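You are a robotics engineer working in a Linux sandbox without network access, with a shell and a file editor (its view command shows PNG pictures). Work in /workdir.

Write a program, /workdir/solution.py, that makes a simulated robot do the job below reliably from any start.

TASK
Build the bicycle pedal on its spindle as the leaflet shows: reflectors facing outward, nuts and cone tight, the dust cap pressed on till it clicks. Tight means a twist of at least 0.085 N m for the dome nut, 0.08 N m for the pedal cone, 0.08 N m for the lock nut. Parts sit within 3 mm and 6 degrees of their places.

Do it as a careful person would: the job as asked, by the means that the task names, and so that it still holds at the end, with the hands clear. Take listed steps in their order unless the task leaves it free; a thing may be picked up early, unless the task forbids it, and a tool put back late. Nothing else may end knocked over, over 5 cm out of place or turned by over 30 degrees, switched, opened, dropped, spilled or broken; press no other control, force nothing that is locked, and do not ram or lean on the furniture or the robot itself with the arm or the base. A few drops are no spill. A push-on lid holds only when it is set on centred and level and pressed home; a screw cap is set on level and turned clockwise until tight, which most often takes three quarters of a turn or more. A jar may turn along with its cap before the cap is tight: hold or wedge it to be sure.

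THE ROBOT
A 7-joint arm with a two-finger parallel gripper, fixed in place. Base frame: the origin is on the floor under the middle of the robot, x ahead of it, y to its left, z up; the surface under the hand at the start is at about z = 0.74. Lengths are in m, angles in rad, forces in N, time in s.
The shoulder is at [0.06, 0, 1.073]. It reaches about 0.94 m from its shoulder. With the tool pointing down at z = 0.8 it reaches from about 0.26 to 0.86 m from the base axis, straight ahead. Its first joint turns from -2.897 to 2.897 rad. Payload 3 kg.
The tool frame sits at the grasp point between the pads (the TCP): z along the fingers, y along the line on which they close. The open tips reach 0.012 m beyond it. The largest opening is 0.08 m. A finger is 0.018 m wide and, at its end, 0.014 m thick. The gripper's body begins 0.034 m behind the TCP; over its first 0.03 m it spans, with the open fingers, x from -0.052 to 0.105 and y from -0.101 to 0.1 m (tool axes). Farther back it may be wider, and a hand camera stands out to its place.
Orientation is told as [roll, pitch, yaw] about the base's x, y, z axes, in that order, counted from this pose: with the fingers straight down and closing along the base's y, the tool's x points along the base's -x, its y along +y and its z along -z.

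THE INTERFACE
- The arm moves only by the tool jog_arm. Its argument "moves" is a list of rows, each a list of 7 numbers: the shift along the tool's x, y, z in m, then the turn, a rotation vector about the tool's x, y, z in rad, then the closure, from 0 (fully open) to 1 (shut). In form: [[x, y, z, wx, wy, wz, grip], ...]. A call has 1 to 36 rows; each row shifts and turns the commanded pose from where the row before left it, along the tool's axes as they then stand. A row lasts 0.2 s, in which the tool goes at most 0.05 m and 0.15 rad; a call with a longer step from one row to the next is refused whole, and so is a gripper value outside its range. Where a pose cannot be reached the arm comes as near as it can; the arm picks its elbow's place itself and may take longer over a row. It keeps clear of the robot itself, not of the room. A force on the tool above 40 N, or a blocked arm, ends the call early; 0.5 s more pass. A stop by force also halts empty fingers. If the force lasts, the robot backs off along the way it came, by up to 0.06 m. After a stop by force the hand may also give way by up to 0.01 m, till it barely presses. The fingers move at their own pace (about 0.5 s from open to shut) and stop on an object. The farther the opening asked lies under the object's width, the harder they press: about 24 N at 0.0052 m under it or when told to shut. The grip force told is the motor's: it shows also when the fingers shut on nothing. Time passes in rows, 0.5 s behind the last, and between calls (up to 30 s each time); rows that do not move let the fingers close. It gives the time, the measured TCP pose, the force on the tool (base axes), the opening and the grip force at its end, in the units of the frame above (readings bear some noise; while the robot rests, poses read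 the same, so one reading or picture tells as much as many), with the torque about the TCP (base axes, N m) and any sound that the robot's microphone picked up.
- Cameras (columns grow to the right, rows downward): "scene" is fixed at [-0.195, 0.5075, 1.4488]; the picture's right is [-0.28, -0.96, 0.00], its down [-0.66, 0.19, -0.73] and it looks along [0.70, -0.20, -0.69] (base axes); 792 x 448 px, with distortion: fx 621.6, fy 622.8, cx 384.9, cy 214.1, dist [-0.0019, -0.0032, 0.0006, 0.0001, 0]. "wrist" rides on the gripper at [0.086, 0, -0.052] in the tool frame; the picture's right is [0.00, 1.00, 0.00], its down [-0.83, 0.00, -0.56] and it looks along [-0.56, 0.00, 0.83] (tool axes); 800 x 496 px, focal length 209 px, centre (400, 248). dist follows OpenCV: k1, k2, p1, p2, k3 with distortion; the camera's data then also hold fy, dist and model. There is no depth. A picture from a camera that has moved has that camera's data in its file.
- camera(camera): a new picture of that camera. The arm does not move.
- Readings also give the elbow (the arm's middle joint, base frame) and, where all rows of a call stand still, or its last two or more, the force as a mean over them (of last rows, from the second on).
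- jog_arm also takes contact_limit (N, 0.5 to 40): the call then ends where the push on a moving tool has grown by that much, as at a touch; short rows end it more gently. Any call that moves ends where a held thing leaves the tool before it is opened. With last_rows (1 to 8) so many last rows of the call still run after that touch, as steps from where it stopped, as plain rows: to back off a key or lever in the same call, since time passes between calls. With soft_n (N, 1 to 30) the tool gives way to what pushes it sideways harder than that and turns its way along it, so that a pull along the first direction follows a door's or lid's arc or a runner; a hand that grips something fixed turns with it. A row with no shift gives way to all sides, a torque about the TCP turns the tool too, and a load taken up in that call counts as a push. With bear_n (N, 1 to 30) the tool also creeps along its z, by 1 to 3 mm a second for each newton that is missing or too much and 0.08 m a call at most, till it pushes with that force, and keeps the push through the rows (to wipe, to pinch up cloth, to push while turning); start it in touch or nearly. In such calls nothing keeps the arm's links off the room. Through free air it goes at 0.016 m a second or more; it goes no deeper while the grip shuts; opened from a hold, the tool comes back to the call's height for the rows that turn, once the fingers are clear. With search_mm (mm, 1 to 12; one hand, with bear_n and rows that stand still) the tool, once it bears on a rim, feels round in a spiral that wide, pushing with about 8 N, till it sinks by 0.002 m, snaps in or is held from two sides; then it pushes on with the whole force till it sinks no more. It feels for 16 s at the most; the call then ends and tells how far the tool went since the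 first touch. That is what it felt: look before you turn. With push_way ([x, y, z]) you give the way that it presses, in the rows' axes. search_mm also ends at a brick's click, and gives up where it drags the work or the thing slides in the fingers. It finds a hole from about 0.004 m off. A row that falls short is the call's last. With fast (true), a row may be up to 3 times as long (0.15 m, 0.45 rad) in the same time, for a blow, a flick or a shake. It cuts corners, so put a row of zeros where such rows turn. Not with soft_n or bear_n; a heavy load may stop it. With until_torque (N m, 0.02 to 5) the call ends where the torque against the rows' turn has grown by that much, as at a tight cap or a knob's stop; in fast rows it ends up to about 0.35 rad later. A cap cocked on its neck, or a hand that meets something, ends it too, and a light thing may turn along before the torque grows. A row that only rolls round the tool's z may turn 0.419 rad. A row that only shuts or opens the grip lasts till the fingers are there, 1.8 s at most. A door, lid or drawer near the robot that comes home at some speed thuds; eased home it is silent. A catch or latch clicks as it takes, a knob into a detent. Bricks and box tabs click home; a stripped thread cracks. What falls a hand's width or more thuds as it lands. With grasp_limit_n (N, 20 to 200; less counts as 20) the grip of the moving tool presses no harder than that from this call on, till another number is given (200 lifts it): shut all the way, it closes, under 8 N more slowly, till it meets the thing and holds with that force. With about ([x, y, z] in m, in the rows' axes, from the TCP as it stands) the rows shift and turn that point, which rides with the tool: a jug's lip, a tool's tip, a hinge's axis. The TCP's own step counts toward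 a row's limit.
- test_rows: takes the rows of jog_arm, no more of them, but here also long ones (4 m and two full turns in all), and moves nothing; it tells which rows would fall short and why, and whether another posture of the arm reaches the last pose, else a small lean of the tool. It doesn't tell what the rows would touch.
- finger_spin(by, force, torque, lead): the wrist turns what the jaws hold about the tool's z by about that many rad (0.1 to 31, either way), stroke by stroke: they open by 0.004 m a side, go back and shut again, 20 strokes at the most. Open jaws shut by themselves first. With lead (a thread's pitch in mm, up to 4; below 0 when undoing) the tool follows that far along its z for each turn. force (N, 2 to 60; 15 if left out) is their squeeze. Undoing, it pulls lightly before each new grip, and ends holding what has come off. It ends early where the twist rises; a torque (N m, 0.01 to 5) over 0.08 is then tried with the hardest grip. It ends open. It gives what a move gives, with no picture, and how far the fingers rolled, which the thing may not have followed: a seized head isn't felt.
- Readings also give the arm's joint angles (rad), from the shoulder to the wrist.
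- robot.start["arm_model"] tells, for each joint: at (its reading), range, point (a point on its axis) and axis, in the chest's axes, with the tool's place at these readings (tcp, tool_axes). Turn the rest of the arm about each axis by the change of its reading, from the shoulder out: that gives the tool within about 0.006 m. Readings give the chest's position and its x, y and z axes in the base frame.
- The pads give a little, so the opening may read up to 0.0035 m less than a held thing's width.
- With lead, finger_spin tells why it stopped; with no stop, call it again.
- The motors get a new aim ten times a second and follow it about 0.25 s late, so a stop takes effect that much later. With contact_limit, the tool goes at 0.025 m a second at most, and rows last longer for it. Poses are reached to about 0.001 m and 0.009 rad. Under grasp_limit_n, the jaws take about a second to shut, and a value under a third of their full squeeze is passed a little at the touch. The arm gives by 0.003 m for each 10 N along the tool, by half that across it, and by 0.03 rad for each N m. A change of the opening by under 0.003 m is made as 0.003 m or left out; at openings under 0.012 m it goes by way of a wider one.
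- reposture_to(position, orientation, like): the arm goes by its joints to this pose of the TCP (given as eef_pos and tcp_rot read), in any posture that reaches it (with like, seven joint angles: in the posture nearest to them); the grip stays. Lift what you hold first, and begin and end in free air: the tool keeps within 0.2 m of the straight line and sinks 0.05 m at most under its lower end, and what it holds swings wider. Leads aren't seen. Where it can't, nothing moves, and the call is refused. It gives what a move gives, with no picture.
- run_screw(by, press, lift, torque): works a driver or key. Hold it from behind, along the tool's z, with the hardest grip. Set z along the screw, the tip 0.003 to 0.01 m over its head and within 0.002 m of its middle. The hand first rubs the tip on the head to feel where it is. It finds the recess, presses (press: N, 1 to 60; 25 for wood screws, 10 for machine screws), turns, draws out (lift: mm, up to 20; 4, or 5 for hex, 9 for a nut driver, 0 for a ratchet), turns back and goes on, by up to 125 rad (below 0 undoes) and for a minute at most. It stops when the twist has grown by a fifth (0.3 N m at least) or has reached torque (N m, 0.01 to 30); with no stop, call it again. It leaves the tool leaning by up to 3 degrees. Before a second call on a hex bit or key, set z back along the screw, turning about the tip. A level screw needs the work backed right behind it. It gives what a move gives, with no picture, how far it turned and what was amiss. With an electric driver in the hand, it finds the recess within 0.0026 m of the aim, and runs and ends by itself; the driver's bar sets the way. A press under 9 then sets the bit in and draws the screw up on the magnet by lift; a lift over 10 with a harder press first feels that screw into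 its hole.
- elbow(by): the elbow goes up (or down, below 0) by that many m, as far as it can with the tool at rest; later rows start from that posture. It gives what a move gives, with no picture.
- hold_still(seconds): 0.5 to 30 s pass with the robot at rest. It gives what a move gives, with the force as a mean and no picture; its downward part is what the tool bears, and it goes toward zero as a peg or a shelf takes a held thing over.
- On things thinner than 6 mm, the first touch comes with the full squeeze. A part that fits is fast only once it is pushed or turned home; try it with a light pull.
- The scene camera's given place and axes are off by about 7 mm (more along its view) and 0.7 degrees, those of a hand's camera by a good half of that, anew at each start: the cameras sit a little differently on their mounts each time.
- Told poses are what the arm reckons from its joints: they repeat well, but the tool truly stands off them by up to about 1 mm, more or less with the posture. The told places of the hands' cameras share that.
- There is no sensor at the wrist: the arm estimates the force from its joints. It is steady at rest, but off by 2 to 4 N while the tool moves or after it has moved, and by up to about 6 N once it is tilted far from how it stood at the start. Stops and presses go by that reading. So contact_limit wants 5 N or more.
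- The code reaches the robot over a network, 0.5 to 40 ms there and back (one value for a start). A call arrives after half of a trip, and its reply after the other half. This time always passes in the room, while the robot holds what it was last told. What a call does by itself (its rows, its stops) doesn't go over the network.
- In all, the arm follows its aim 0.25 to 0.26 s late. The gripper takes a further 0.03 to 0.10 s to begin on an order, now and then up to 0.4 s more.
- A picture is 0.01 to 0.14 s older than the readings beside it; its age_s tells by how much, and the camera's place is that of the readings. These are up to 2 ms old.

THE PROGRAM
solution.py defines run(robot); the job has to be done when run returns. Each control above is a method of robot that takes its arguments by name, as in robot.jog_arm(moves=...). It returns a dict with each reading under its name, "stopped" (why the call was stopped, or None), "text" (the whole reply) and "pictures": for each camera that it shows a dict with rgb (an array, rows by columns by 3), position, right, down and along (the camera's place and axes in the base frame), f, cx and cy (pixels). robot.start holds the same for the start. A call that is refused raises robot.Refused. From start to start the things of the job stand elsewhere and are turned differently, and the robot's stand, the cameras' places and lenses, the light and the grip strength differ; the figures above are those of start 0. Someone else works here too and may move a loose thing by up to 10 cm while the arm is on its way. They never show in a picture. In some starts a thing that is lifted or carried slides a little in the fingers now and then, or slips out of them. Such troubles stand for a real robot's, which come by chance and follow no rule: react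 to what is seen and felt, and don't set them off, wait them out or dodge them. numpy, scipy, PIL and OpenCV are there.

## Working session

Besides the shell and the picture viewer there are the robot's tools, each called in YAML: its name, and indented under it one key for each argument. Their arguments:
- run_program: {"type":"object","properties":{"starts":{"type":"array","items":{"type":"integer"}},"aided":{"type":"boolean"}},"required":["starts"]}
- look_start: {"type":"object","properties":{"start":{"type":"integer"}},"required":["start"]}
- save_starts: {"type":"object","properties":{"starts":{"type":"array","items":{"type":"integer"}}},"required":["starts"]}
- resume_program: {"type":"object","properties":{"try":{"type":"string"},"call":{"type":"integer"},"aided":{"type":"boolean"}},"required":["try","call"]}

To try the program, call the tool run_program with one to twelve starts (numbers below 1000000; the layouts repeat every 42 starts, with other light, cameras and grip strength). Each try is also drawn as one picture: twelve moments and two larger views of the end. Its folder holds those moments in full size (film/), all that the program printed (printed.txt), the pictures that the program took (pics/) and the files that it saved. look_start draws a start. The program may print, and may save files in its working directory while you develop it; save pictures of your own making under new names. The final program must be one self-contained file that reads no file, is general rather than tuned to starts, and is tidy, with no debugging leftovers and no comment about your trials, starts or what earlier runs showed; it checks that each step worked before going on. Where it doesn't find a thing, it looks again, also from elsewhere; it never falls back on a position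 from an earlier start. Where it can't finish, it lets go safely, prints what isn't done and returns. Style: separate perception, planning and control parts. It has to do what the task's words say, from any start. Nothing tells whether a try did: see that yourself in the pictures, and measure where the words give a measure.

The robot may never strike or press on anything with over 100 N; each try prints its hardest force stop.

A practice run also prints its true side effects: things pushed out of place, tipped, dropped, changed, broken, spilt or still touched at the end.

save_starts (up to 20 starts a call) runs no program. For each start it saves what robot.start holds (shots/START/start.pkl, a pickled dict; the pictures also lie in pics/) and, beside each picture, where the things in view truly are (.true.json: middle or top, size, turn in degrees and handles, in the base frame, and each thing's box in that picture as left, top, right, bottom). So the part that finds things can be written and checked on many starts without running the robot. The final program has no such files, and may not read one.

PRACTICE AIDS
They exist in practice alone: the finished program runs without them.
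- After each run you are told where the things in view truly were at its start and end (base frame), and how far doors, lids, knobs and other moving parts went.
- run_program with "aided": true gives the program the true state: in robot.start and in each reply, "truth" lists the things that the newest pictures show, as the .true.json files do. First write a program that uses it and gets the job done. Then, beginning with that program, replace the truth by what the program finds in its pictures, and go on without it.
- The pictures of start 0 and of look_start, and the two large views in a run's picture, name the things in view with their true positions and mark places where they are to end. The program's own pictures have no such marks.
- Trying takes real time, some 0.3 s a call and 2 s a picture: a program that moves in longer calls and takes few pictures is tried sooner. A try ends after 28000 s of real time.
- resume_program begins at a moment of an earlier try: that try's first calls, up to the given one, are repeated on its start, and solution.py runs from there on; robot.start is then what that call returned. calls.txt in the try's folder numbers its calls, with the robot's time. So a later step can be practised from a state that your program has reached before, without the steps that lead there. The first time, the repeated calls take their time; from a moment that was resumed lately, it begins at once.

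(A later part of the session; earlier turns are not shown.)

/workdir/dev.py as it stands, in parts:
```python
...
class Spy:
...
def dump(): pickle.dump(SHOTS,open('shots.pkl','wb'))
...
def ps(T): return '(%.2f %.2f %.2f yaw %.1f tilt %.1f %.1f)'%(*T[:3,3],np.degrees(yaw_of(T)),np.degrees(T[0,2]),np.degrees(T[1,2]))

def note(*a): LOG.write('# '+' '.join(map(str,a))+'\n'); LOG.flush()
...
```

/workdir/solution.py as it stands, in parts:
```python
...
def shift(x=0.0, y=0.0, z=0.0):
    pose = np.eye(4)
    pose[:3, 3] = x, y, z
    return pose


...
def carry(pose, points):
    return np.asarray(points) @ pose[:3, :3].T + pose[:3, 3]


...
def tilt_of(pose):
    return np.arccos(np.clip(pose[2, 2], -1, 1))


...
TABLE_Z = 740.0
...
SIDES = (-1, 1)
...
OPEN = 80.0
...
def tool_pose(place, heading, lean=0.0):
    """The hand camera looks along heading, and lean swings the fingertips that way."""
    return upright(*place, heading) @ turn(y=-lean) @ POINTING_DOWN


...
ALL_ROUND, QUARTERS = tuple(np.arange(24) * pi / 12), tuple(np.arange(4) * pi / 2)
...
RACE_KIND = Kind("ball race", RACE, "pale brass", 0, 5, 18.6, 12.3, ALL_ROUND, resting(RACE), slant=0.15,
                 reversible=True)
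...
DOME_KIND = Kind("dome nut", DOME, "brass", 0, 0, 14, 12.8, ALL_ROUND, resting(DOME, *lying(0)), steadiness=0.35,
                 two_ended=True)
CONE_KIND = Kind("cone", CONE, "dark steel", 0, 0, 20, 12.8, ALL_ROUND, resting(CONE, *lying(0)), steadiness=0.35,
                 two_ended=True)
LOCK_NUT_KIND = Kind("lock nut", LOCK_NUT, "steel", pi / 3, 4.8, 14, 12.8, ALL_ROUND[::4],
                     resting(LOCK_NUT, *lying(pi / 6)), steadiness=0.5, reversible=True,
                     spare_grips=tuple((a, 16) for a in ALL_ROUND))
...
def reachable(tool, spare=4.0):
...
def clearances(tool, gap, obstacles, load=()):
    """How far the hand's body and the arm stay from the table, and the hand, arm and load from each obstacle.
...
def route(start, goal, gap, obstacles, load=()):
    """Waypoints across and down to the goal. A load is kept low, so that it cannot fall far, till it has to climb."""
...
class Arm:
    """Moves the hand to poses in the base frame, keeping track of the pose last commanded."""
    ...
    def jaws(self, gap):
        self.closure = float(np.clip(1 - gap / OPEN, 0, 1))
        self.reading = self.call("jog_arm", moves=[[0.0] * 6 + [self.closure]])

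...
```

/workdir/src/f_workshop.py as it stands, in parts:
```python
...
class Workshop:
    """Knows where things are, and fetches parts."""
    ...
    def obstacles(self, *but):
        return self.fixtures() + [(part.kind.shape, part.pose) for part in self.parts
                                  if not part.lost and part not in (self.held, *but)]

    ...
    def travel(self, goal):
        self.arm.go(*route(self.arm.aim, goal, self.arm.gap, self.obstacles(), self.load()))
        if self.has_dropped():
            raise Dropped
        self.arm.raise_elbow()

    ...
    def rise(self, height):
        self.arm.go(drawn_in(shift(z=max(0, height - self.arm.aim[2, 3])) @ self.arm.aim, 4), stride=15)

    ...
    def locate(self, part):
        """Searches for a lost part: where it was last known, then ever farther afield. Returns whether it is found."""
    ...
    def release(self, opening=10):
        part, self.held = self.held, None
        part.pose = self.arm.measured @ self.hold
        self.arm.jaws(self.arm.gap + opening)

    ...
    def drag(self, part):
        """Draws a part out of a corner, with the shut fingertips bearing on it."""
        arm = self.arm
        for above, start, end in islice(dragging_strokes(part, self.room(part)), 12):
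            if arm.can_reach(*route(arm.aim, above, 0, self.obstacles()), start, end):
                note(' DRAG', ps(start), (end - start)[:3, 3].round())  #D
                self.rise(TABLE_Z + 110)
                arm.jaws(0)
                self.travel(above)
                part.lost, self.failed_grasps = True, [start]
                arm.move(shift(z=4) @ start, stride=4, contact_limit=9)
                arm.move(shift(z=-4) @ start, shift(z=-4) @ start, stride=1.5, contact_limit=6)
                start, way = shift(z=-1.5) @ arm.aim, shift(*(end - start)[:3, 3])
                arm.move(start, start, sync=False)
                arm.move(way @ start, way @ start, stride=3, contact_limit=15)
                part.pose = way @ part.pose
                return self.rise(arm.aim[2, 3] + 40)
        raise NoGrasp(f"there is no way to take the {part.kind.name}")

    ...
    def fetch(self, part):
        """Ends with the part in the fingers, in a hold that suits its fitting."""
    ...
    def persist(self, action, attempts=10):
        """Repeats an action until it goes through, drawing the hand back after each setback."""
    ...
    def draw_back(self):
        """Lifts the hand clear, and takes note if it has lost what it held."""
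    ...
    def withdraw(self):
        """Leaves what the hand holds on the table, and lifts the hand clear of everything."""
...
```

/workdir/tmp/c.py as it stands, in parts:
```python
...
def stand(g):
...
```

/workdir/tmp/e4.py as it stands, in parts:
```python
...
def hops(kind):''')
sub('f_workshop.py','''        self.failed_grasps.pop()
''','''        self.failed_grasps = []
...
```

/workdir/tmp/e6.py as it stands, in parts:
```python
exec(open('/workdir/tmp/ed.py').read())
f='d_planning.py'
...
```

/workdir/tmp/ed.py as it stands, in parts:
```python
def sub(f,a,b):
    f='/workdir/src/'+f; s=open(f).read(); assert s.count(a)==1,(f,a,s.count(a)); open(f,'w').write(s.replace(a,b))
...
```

```bash
cd /workdir; cat src/g_job.py; cat mk.sh mkfinal.sh
```

```text
# ======================================================================================
# The leaflet's steps
# ======================================================================================

STROKE = pi / 3
ALONG = (0, pi)
FRAME_Z, TREAD_Z, PLATE_Z = 38.5, 3.1, 71.0


@dataclass(eq=False)
class Step:
    name: str
    kind: Kind
    seat: np.ndarray        # where the part belongs, counted from its carrier
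    carrier: "Step"         # the step whose part takes it; None for the stand
    entry: float            # how far over its seat the part first meets the spindle, a rod or the slot
    stop: float             # how far over its seat it is let go, or meets its thread
    headings: tuple = ()    # for a part that is round or a nut: those of the hand that keep clear of the rest
    pitch: float = 0.0      # of its thread
    twist: float = 0.0      # N m to which it is tightened
    part: Part = None
    attempts: int = 0
    fast: bool = False      # the nut has been tightened, or the cap pressed home


def leaflet_steps():
    sides, turning = (turn(), turn(z=pi)), tuple(heading + STROKE / 2 for heading in ALONG)
    frame = Step("frame", FRAME_KIND, shift(z=FRAME_Z), None, 104.5, 0)
    treads = [Step("tread", TREAD_KIND, side @ shift(ROD_X, 0, TREAD_Z), frame, 80, 0) for side in sides]
    return [
        Step("lower ball race", RACE_KIND, shift(z=36.5), None, 106.5, 75.5, ALL_ROUND),
        frame,
        *treads,
        *(Step("reflector", REFLECTOR_KIND, shift(9.7, 0, 8), tread, 60, 19) for tread in treads),
        Step("end plate", PLATE_KIND, shift(z=PLATE_Z), frame, 33.5, 0),
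        *(Step("dome nut", DOME_KIND, side @ shift(ROD_X, 0, PLATE_Z + 4), frame, 8, 5.5, turning, 0.8, 0.1)
          for side in sides),
        Step("upper ball race", RACE_KIND, shift(z=117.8), None, 25.2, 5, (-0.4, 0, 0.4, pi - 0.4, pi, pi + 0.4)),
        Step("cone", CONE_KIND, shift(z=123.1), None, 20, 4.5, turning, 1.0, 0.12),
        Step("lock nut", LOCK_NUT_KIND, shift(z=133.1), None, 10, 7, ALL_ROUND, 1.0, 0.15),
        Step("dust cap", CAP_KIND, shift(z=75.4), frame, 35, 3.5, ALL_ROUND),
    ]


class Assembly:
    """Builds the pedal."""

    def __init__(self, shop):
        self.shop, self.arm = shop, shop.arm
        self.to_do, self.done = leaflet_steps(), []

    @property
    def frame(self):
        return next(part for part in self.shop.parts if part.kind is FRAME_KIND)

    @property
    def treads(self):
        return [step for step in self.done if step.kind is TREAD_KIND]

    def seat_of(self, step):
        return (self.shop.stand if step.carrier is None else step.carrier.part.pose) @ step.seat

    def best_seat(self, step, hold):
        """Of a part's equivalent poses in its seat, the one that suits the arm best with this hold; and its cost."""
        seat, options = self.seat_of(step), []
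        if step.headings:
            spins = np.array(step.headings) - heading_of(inv(hold))
        else:
            spins = np.arange(0, 2 * pi - 0.01, step.kind.period)
        for spin in spins:
            tool = seat @ turn(z=spin) @ inv(hold)
            tools = [tool, tool @ turn(z=STROKE)] if step.pitch else [tool]
            if all(reachable(tool, 0) for tool in tools):
                options.append((max(map(twist_cost, tools)), seat @ turn(z=spin)))
        return min(options, key=lambda option: option[0], default=(np.inf, None))[::-1]

    # ---- Checking ----

    def inspect(self, count=2):
        """Views of the pedal from that many sides. The frame has some play, and what it carries goes with it."""
        shop, tools = self.shop, []
        hang = max([0] + [highest(shape, hold) for shape, hold in shop.load()])
        for heading in np.arange(12) * pi / 6:
            tool = drawn_in(shop.stand @ tool_pose((0, 0, max(172, 160 + hang)), heading) @ shift(x=-15))
            if reachable(tool) and heading % pi > 0.1 and (count > 2 or heading % (pi / 2) > 0.1):
                tools.append(tool)
        tools.sort(key=twist_of)
        now = twist_of(self.arm.aim)
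        spans = [tools[first:first + 3 * count - 2:3] for first in range(len(tools))]
        spans = [span for span in spans if len(span) == max(map(len, spans))]
        chosen = min((way for span in spans for way in (span, span[::-1])), key=lambda way: abs(twist_of(way[0]) - now))
        views = [shop.look_from(tool) for tool in chosen]
        for top in [step for step in self.done if step.kind in (FRAME_KIND, PLATE_KIND)][-1:]:
            over = top.seat if top.carrier else np.eye(4)
            pose = fit_pose(top.kind.shape, self.frame.pose @ over, views, FRAME_PLAY, FINE, shop.screens(top.part))
            self.carry_along(self.frame, pose @ inv(over))
            note(' frame', ps(inv(self.shop.stand) @ self.frame.pose))  #D
        for step in self.treads:
            self.measure(step, views)
        return views

    def carry_along(self, part, pose):
        """Gives a part on the pedal a new pose, and those that it carries with it."""
        for step in self.done:
            if step.carrier and step.carrier.part is part:
                self.carry_along(step.part, pose @ inv(part.pose) @ step.part.pose)
        part.pose = pose

    def measure(self, step, views):
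        """Takes the pose of a part on the pedal anew. Returns whether it is seen there."""
        part, seat = step.part, self.seat_of(step)
        pose, score = fit_seated(part.kind, seat, views, self.shop.screens(part))
        note(' seen', step.name, ps(inv(seat) @ pose), '%.2f' % score)  #D
        if score > SEATED:
            self.carry_along(part, pose)
        return score > SEATED

    def offset(self, step):
        return inv(self.seat_of(step)) @ step.part.pose

    def review(self, step):
        """Looks at the pedal. Returns whether the step's part is on it; if it should be but is not, it is lost."""
        shop, part = self.shop, step.part
        views = self.inspect(3 if step.kind in (FRAME_KIND, TREAD_KIND) else 2)
        if shop.held is part or norm((part.pose - shop.stand)[:2, 3]) > 50:
            return False
        part.lost = not (self.measure(step, views) or self.measure(step, self.inspect(4)))
        return not part.lost

    def is_home(self, step):
        """Pictures tell heights only roughly, so a part that stays where it is when worked on is given more leeway."""
        offset = self.offset(step)
        if (step.pitch or step.kind is CAP_KIND) and not step.fast:
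            return False
        return norm(offset[:3, 3]) < min(1.1 + 0.5 * step.attempts, 2.8) and tilt_of(offset) < 0.07

    def askew(self, step):
        return abs(yaw_of(self.offset(step)))

    # ---- Fitting ----

    def line_up(self, goal):
        """Brings the held part to a pose, always by the same short way so that the joints' play repeats."""
        arm, hold = self.arm, self.shop.hold
        tool = goal @ inv(hold)
        run_in = carry(turn(z=bearing_of(goal[:3, 3])), [0, 2, 4])
        for _ in range(4):
            arm.move(shift(*run_in) @ tool, tool, tool, sync=False)
            miss = (goal - arm.measured @ hold)[:2, 3]
            if norm(miss) < 0.2:
                break
            tool = shift(*miss) @ tool
        note('  line', miss.round(2))  #D
        return tool

    def lower(self, tool, seat, step):
        """Lowers the held part till its stop or till it sticks, slowly where it may; returns how far over its seat."""
        left = (self.arm.measured @ self.shop.hold - seat)[2, 3]
        while True:
            levels = [left]
            while levels[-1] > step.stop - 1:
                delicate = levels[-1] > step.entry - 5 or levels[-1] < step.stop + 9
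                levels.append(levels[-1] - (1.2 if delicate else 3.5))
            self.arm.move(*(shift(z=level) @ tool for level in (*levels[1:-1], step.stop - 1)), contact_limit=7)
            before, left = left, (self.arm.measured @ self.shop.hold - seat)[2, 3]
            note('  lowered to', (self.arm.measured @ self.shop.hold - seat)[:3, 3].round(2), self.arm.force, bool(self.arm.reading['stopped']))  #D
            if left < step.stop + 1.2 or before - left < 1.2:
                return left

    def insert(self, step):
        """Threads the held part on as far as its stop; where it sticks, it is lifted a little and tried aside."""
        shop = self.shop
        seat, left = self.best_seat(step, shop.hold)[0], step.entry
        if seat is None:
            shop.put_down()
            raise Setback(f"the {step.name} cannot be fitted as it was held")
        shop.travel(shift(z=step.entry + 10) @ seat @ inv(shop.hold))
        shop.check_hold()
        tag(step.name + ' hover')  #D
        for hop in hops(step.kind):
            rise = left + 1.5
            tool = shift(z=-rise) @ self.line_up(shift(z=rise) @ seat @ hop)
            if self.lower(tool, seat, step) > step.stop + 1.2:
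                shop.check_hold()
            left = (self.arm.measured @ shop.hold - seat)[2, 3]
            if left < step.stop + 1.2:
                return
        raise Setback(f"the {step.name} sticks {left:.0f} mm over its seat")

    def feel_for_thread(self, step):
        """A nut that is upside down, which may not show, slides past the thread when it is pushed on."""
        arm, shop = self.arm, self.shop
        start = arm.aim
        arm.move(shift(z=2 - step.stop) @ start, shift(z=1 - step.stop) @ start, stride=1.2, contact_limit=7)
        note('  felt', (arm.measured @ shop.hold - self.seat_of(step))[:3, 3].round(1), arm.force)  #D
        if (arm.measured @ shop.hold - self.seat_of(step))[2, 3] < 0.4 * step.stop:
            shop.hold, step.part.pose = overturned(step.kind, shop.hold), overturned(step.kind, step.part.pose)
            raise Setback(f"the {step.name} is upside down")
        arm.move(start, sync=False)

    def fit(self, step):
        """Puts the held part on the pedal and lets go of it; a nut is screwed down, and the cap pressed on."""
        step.fast = False
        self.insert(step)
        if step.kind is CAP_KIND:
            step.fast = self.arm.press(shift(z=-step.stop) @ self.arm.aim, 28)
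        if step.kind in (CONE_KIND, LOCK_NUT_KIND):
            self.feel_for_thread(step)
        if step.pitch:
            self.arm.roll(STROKE)
        self.shop.release(8)
        if step.pitch:
            self.screw_down(step, step.stop)

    def hand_at(self, step, place):
        """A pose of the hand, fingers down, with the TCP at a place that is counted from the step's seat."""
        for grip in (tool_pose(place, heading) for heading in ALONG):
            seat = self.best_seat(step, inv(grip))[0]
            if seat is not None:
                return seat @ grip
        raise Setback(f"the hand cannot get at the {step.name}")

    def approach(self, tool, gap):
        """Lowers the hand, opened that wide, to a pose on the pedal."""
        self.shop.rise(TABLE_Z + 172)
        self.arm.jaws(gap)
        self.shop.travel(shift(z=max(20, TABLE_Z + 172 - tool[2, 3])) @ tool)

    def screw_down(self, step, rise):
        """Runs a nut down from that far over its seat, the last turns with an eye on the twist, and tightens it."""
        arm, start = self.arm, self.hand_at(step, (0, 0, TIP + 2.3))
        arm.go(start)
        arm.strokes(round((rise / step.pitch - 2.3) * 2 * pi / STROKE), STROKE, start)
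        stroke = partial(arm.spin, start, by=STROKE, lead=step.pitch)
        for _ in range(24):
            if stroke(torque=step.twist):
                stroke(torque=1.4 * step.twist)
                step.fast = stroke(torque=step.twist)
            if step.fast or arm.gap < step.kind.width + 3:
                return

    def square_up(self, step, lag):
        """Takes a tread by its outer end and turns it into line, and beyond that by the angle by which it lags.

        The frame goes along first, as far as its pegs let it.
        """
        error = yaw_of(self.offset(step))
        play = wrap(yaw_of(self.frame.pose) - yaw_of(self.shop.stand), pi) + np.sign(error) * 0.04
        goal = self.frame.pose @ turn(z=-play) @ step.seat @ turn(z=-np.sign(error) * lag)
        grip = min((tool_pose((16, 0, 61.5), heading) for heading in ALONG),
                   key=lambda grip: (not reachable(goal @ grip, 0), twist_cost(goal @ grip)))
        start = self.seat_of(step) @ turn(z=error) @ grip
        self.approach(start, 44)
        self.arm.reach_down(start)
        self.arm.jaws(0)
        self.arm.move(goal @ grip, goal @ grip, sweep=0.03, sync=False)
        self.arm.jaws(36)

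    def mend(self, step):
        """Works on a part that is on the pedal, but not home."""
        shop, kind = self.shop, step.kind
        rise = self.offset(step)[2, 3]
        note(' MEND', step.name, '%.1f' % rise)  #D
        if step.pitch:
            start = self.hand_at(step, (0, 0, TIP + 2.3))
            self.approach(start, kind.width + 8)
            self.arm.reach_down(start)
            if rise < 1:    # the twist of a nut that is tight already does not rise, so it is eased first
                self.arm.roll(STROKE)
                self.arm.strokes(3, -STROKE, self.arm.aim)
            self.screw_down(step, min(rise, step.stop))
            step.fast |= rise < 1 and step.attempts > 2     # not even the hardest grip moves it
        elif kind in (CAP_KIND, REFLECTOR_KIND):
            top = self.hand_at(step, (4 * (kind is REFLECTOR_KIND), 0, kind.shape.skeleton[:, 2].max() + TIP))
            self.approach(shift(z=rise) @ top, 0)
            self.arm.go(shift(z=rise + 8) @ top)
            self.arm.press(top, 36 if kind is CAP_KIND else 6)
            step.fast = True
        else:
            tool = step.part.pose @ inv(self.seat_of(step)) @ self.hand_at(step, (0, 0, kind.grip_height))
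            self.approach(tool, kind.width + 12)
            shop.grip(step.part, Grasp(tool, kind.width))
            self.fit(step)

    def attempt(self, step):
        """Takes a step up from whatever state the last attempt has left, and checks the outcome."""
        shop = self.shop
        step.attempts += 1
        on_pedal = step.attempts > 1 and self.review(step)
        if not (on_pedal and self.is_home(step)):
            if on_pedal:
                self.mend(step)
            else:
                shop.fetch(step.part)
                self.fit(step)
            shop.rise(TABLE_Z + 172)
            if not (self.review(step) and self.is_home(step)):
                raise Setback(f"the {step.name} is not in its place")

    def straighten(self, last_chance):
        """The treads can turn on their rods while the other parts are fitted. The cap will be in the way of them."""
        count, tolerance, lag = (4, 0.04, 0.03) if last_chance else (2, 0.17, 0.0)
        if last_chance:
            self.inspect(count)
        for _ in range(8):
            worst = max(self.treads, key=self.askew, default=None)
            if worst is None or self.askew(worst) < tolerance:
                return
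            note(' SQUARE %.1f lag %.1f' % (np.degrees(self.askew(worst)), np.degrees(lag)))  #D
            side = np.sign(yaw_of(self.offset(worst)))
            self.square_up(worst, lag)
            self.inspect(count)
            lag = np.clip(lag + side * yaw_of(self.offset(worst)), 0, 0.2)

    def choose_part(self, step):
        """Of the parts that are left for a step, the nearest of those that can be taken as they rest."""
        def trouble(part):
            return part.lost, not any(fitting_grasps(part, self.shop.room(part))), norm(part.pose[:2, 3])

        parts = [part for part in self.shop.parts if part.kind is step.kind and not part.fitted]
        for part in parts:
            part.use_cost = lambda hold: max(self.best_seat(step, turn(z=slip) @ hold)[1] for slip in (-0.08, 0.08))
        return min(parts, key=trouble)

    def build(self):
        shop = self.shop
        while self.to_do:
            step = self.to_do[0]
            note('STEP', step.name)  #D
            shop.persist(partial(self.straighten, step.kind is CAP_KIND))
            step.part = self.choose_part(step)
            inject(self, step)  #D
            shop.persist(partial(self.attempt, step))
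            step.part.fitted = True
            self.done.append(self.to_do.pop(0))

    def faults(self):
        return ([f"the {step.name} is not fitted" for step in self.to_do]
                + [f"a tread stands {np.degrees(self.askew(step)):.0f} degrees askew"
                   for step in self.treads if self.askew(step) > np.radians(6)])


def run(robot):
    robot = Spy(robot)  #D
    shop = Workshop(Arm(robot))
    robot.arm = shop.arm  #D
    assembly = Assembly(shop)
    try:
        shop.persist(shop.survey, 3)
        shop.clear_the_way()
        assembly.build()
    except Exception as reason:     # whatever has gone wrong, the hand still has to let go safely
        print(f"Stopped: {reason}.")
        import traceback; note('EXC', traceback.format_exc())  #D
    finally:  #D
        dump()  #D
    shop.withdraw()
    faults = assembly.faults()
    print(f"Not done: {'; '.join(faults)}." if faults else "The pedal is built.")
cat src/*.py dev.py > solution.py
cat src/*.py | grep -v '#D$' > solution.py
python3 - <<'P'
import ast,re,builtins
s=open('/workdir/solution.py').read(); t=ast.parse(s)
used={n.id for n in ast.walk(t) if isinstance(n,ast.Name) and isinstance(n.ctx,ast.Load)}|{n.attr for n in ast.walk(t) if isinstance(n,ast.Attribute) and isinstance(n.ctx,ast.Load)}
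defs={n.name for n in ast.walk(t) if isinstance(n,(ast.FunctionDef,ast.ClassDef))}|{n.id for n in ast.walk(t) if isinstance(n,ast.Name) and isinstance(n.ctx,ast.Store)}|{(a.asname or a.name) for n in ast.walk(t) if isinstance(n,(ast.Import,ast.ImportFrom)) for a in n.names}
args={a.arg for n in ast.walk(t) if isinstance(n,ast.arguments) for a in n.args+n.kwonlyargs+[x for x in (n.vararg,n.kwarg) if x]}|{n.name for n in ast.walk(t) if isinstance(n,ast.ExceptHandler)}
print('unused',sorted(defs-used)); print('undefined',sorted({n.id for n in ast.walk(t) if isinstance(n,ast.Name) and isinstance(n.ctx,ast.Load)}-defs-args-set(dir(builtins))))
L=s.split('\n'); print(len(L),'lines; long:',[(i+1,len(l)) for i,l in enumerate(L) if len(l)>120])
P
```

```bash
cd /workdir; cat > tmp/e7.py <<'EOF'
exec(open('/workdir/tmp/ed.py').read())
f='f_workshop.py'
sub(f,"Draws a part out of a corner, with the shut fingertips bearing on it.","Draws a part out of a corner, with a fingertip bearing on it.")
sub(f,"route(arm.aim, above, 0, self.obstacles()), start, end)","route(arm.aim, above, OPEN, self.obstacles()), start, end)")
sub(f,"""                arm.jaws(0)
                self.travel(above)""","""                arm.jaws(OPEN)
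                self.travel(above)""")
EOF
python3 tmp/e7.py; cat > tmp/exp_drag.py <<'EOF'

def run(robot):
    robot = Spy(robot); shop = Workshop(Arm(robot)); robot.arm = shop.arm; arm=shop.arm
    try:
        shop.persist(shop.survey, 3)
        race=min((p for p in shop.parts if p.kind is RACE_KIND),key=lambda p:norm(p.pose[:2,3]))
        shop.persist(lambda: shop.fetch(race))
        opts=[]
        for side,h,lean,up in product(SIDES,ALL_ROUND,(0,.2,-.2,.4,-.4),(1,8,16,30,45)):
            tool=shop.stand@tool_pose((side*46,0,7.3+12.5+up),h,lean)
            if reachable(tool,10) and min(clearances(shift(z=r)@tool,28,shop.obstacles()).min() for r in (0,30,60,90))>3: opts.append((up+20*abs(lean),tool))
        c,tool=min(opts,key=lambda o:o[0]); note('PLACE',c,ps(inv(shop.stand)@tool))
        shop.travel(tool); shop.release(); shop.rise(TABLE_Z+170); race.lost=True
        todo=[race]+[next(p for p in shop.parts if p.kind is k) for k in (LOCK_NUT_KIND,DOME_KIND,CONE_KIND)]
        for part in todo:
          try:
            if part.lost: shop.locate(part)
            before=part.pose; note('BEFORE',part.kind.name,ps(inv(shop.stand)@before))
            shop.drag(part); planned=part.pose
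            shop.locate(part); print(part.kind.name,'at',carry(inv(shop.stand),before[:3,3]).round(),'planned',(planned-before)[:3,3].round(),'moved',(part.pose-before)[:3,3].round(),'tilt %.1f'%tilt_of(part.pose),part.lost)
          except Setback as e: print(part.kind.name,e); shop.draw_back()
    except Exception as e:
        import traceback; print(traceback.format_exc())
    finally: dump()
    shop.withdraw()
EOF
sh mk.sh; cat tmp/exp_drag.py >> solution.py
```

```text
(no output)
```

run_program:
  starts: [27,8,3]
  aided: true

```text
start 27: the program ran to its end; ended at 291 s after 129 calls; force stops 0; side effects: none; picture: runs/045_start27/film.png
truly, at the start (base frame, m): pedal ball race middle [0.573, 0.44, 0.762], turned -45.0 degrees; pedal ball race middle [0.612, 0.49, 0.762], turned -45.0 degrees; pedal frame middle [0.25, 0.784, 0.782], turned 159.0 degrees; rubber tread middle [0.427, 0.781, 0.774], turned 19.0 degrees; pedal reflector middle [0.527, 0.574, 0.779], turned 135.0 degrees; rubber tread middle [0.279, 0.646, 0.774], turned 71.0 degrees; pedal reflector middle [0.562, 0.539, 0.779], turned -45.0 degrees; end plate middle [0.506, 0.503, 0.764], turned -45.0 degrees; dome nut middle [0.456, 0.682, 0.747], turned -41.0 degrees; dome nut middle [0.412, 0.476, 0.747], turned -169.0 degrees; pedal cone middle [0.673, 0.631, 0.745], turned -19.0 degrees; lock nut middle [0.533, 0.386, 0.744], turned -51.0 degrees; dust cap middle [0.211, 0.56, 0.757], turned -51.0 degrees
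truly, at the end (base frame, m): pedal ball race middle [0.437, 0.548, 0.742], turned 0.0 degrees; pedal ball race middle [0.612, 0.49, 0.762], turned -45.0 degrees; pedal frame middle [0.25, 0.784, 0.782], turned 159.0 degrees; rubber tread middle [0.427, 0.781, 0.774], turned 19.0 degrees; pedal reflector middle [0.527, 0.574, 0.779], turned 135.0 degrees; rubber tread middle [0.279, 0.646, 0.774], turned 71.0 degrees; pedal reflector middle [0.562, 0.539, 0.779], turned -45.0 degrees; end plate middle [0.506, 0.503, 0.764], turned -45.0 degrees; dome nut middle [0.456, 0.682, 0.747], turned -41.0 degrees; dome nut middle [0.392, 0.512, 0.747], turned -169.0 degrees; pedal cone middle [0.679, 0.623, 0.745], turned -15.0 degrees; lock nut middle [0.506, 0.407, 0.744], turned -49.0 degrees; dust cap middle [0.211, 0.56, 0.757], turned -51.0 degrees; pedal parts board middle [0.549, 0.503, 0.753], turned -45.0 degrees; pedal leaflet middle [0.565, 0.886, 0.873], turned -42.0 degrees
ball race at [-49.   1.   9.] planned [  31. -116.    0.] moved [  8. -24.  -9.] tilt 0.0 False
lock nut at [-253.   58.   -0.] planned [-39.  22.   0.] moved [-27.  20.   0.] tilt 0.0 False
dome nut at [-104.   80.    0.] planned [-22.  39.   0.] moved [-20.  36.  -0.] tilt 0.0 False
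cone at [-179. -214.   -0.] planned [  0. -45.   0.] moved [ 6. -8.  0.] tilt 0.0 False

start 8: the program ran to its end; ended at 457 s after 234 calls; force stops 0; side effects: none; picture: runs/045_start8/film.png
truly, at the start (base frame, m): pedal ball race middle [0.473, 0.367, 0.762], turned -53.0 degrees; pedal ball race middle [0.519, 0.41, 0.762], turned -53.0 degrees; pedal frame middle [0.216, 0.366, 0.782], turned 83.0 degrees; rubber tread middle [0.078, 0.571, 0.774], turned -62.0 degrees; pedal reflector middle [0.448, 0.506, 0.779], turned 127.0 degrees; rubber tread middle [0.289, 0.572, 0.774], turned -135.0 degrees; pedal reflector middle [0.477, 0.466, 0.779], turned -53.0 degrees; end plate middle [0.416, 0.439, 0.764], turned -53.0 degrees; dome nut middle [0.154, 0.66, 0.747], turned 131.0 degrees; dome nut middle [0.46, 0.289, 0.747], turned 20.0 degrees; pedal cone middle [0.313, 0.287, 0.745], turned -141.0 degrees; lock nut middle [0.374, 0.361, 0.744], turned 143.0 degrees; dust cap middle [0.175, 0.601, 0.757], turned -64.0 degrees; pedal parts board middle [0.458, 0.433, 0.753], turned -53.0 degrees; pedal leaflet middle [0.531, 0.661, 0.873], turned -40.0 degrees
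truly, at the end (base frame, m): pedal ball race middle [0.332, 0.451, 0.748], turned 10.0 degrees; pedal ball race middle [0.519, 0.41, 0.762], turned -53.0 degrees; pedal frame middle [0.216, 0.366, 0.782], turned 83.0 degrees; rubber tread middle [0.078, 0.571, 0.774], turned -62.0 degrees; pedal reflector middle [0.448, 0.506, 0.779], turned 127.0 degrees; rubber tread middle [0.289, 0.572, 0.774], turned -135.0 degrees; pedal reflector middle [0.477, 0.466, 0.779], turned -53.0 degrees; end plate middle [0.416, 0.439, 0.764], turned -53.0 degrees; dome nut middle [0.154, 0.66, 0.747], turned 131.0 degrees; dome nut middle [0.431, 0.29, 0.746], turned 88.0 degrees; pedal cone middle [0.313, 0.288, 0.745], turned -141.0 degrees; lock nut middle [0.359, 0.371, 0.744], turned 131.0 degrees; dust cap middle [0.175, 0.601, 0.757], turned -64.0 degrees; pedal parts board middle [0.458, 0.433, 0.753], turned -53.0 degrees
ball race at [-47.   0.   8.] planned [ 22. -39.   0.] moved [122.  63.   8.] tilt 1.5 False
lock nut at [-159.   38.   -0.] planned [-39.  22.   0.] moved [-15.   9.   0.] tilt 0.0 False
dome nut at [-271.   29.   -0.] planned [-45.   0.   0.] moved [-21.  -0.   7.] tilt 1.6 False
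cone at [-168.  133.   -0.] planned [45.  0.  0.] moved [-0.  0.  0.] tilt 0.0 False

start 3: the program ran to its end; ended at 562 s after 298 calls; force stops 0; side effects: none; picture: runs/045_start3/film.png
truly, at the start (base frame, m): pedal ball race middle [0.506, 0.266, 0.762], turned -48.0 degrees; pedal ball race middle [0.548, 0.314, 0.762], turned -48.0 degrees; pedal frame middle [0.208, 0.666, 0.782], turned 48.0 degrees; rubber tread middle [0.441, 0.521, 0.774], turned 16.0 degrees; pedal reflector middle [0.468, 0.403, 0.779], turned 132.0 degrees; rubber tread middle [0.32, 0.394, 0.774], turned -57.0 degrees; pedal reflector middle [0.501, 0.366, 0.779], turned -48.0 degrees; end plate middle [0.443, 0.334, 0.764], turned -48.0 degrees; dome nut middle [0.501, 0.592, 0.747], turned 159.0 degrees; dome nut middle [0.245, 0.387, 0.747], turned 67.0 degrees; pedal cone middle [0.267, 0.621, 0.745], turned -159.0 degrees; lock nut middle [0.505, 0.543, 0.744], turned -65.0 degrees; dust cap middle [0.25, 0.509, 0.757], turned 27.0 degrees
truly, at the end (base frame, m): pedal ball race middle [0.386, 0.464, 0.758], turned 53.0 degrees; pedal ball race middle [0.548, 0.314, 0.762], turned -48.0 degrees; pedal frame middle [0.208, 0.666, 0.782], turned 48.0 degrees; rubber tread middle [0.441, 0.521, 0.774], turned 16.0 degrees; pedal reflector middle [0.468, 0.403, 0.779], turned 132.0 degrees; rubber tread middle [0.32, 0.394, 0.774], turned -57.0 degrees; pedal reflector middle [0.501, 0.366, 0.779], turned -48.0 degrees; end plate middle [0.443, 0.334, 0.764], turned -48.0 degrees; dome nut middle [0.501, 0.592, 0.747], turned 159.0 degrees; dome nut middle [0.225, 0.423, 0.747], turned 67.0 degrees; pedal cone middle [0.305, 0.632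, 0.745], turned -160.0 degrees; lock nut middle [0.532, 0.517, 0.744], turned -63.0 degrees; dust cap middle [0.25, 0.509, 0.757], turned 27.0 degrees; pedal leaflet middle [0.556, 0.803, 0.873], turned -49.0 degrees; snap ring middle [0.121, 0.795, 0.762], turned -45.0 degrees; hub ball race middle [0.074, 0.753, 0.762], turned -45.0 degrees
ball race at [-43.   2.  39.] planned [120.   0.   0.] moved [120.   0.   0.] tilt 0.4 True
lock nut at [ -73. -132.   -0.] planned [ 32. -32.   0.] moved [ 27. -26.  -1.] tilt 0.0 False
dome nut at [  1. 161.   0.] planned [-22.  39.   0.] moved [-19.  36.  -0.] tilt 0.0 False
cone at [151. -20.  -0.] planned [43. 12.  0.] moved [38. 11.  0.] tilt 0.0 False
```

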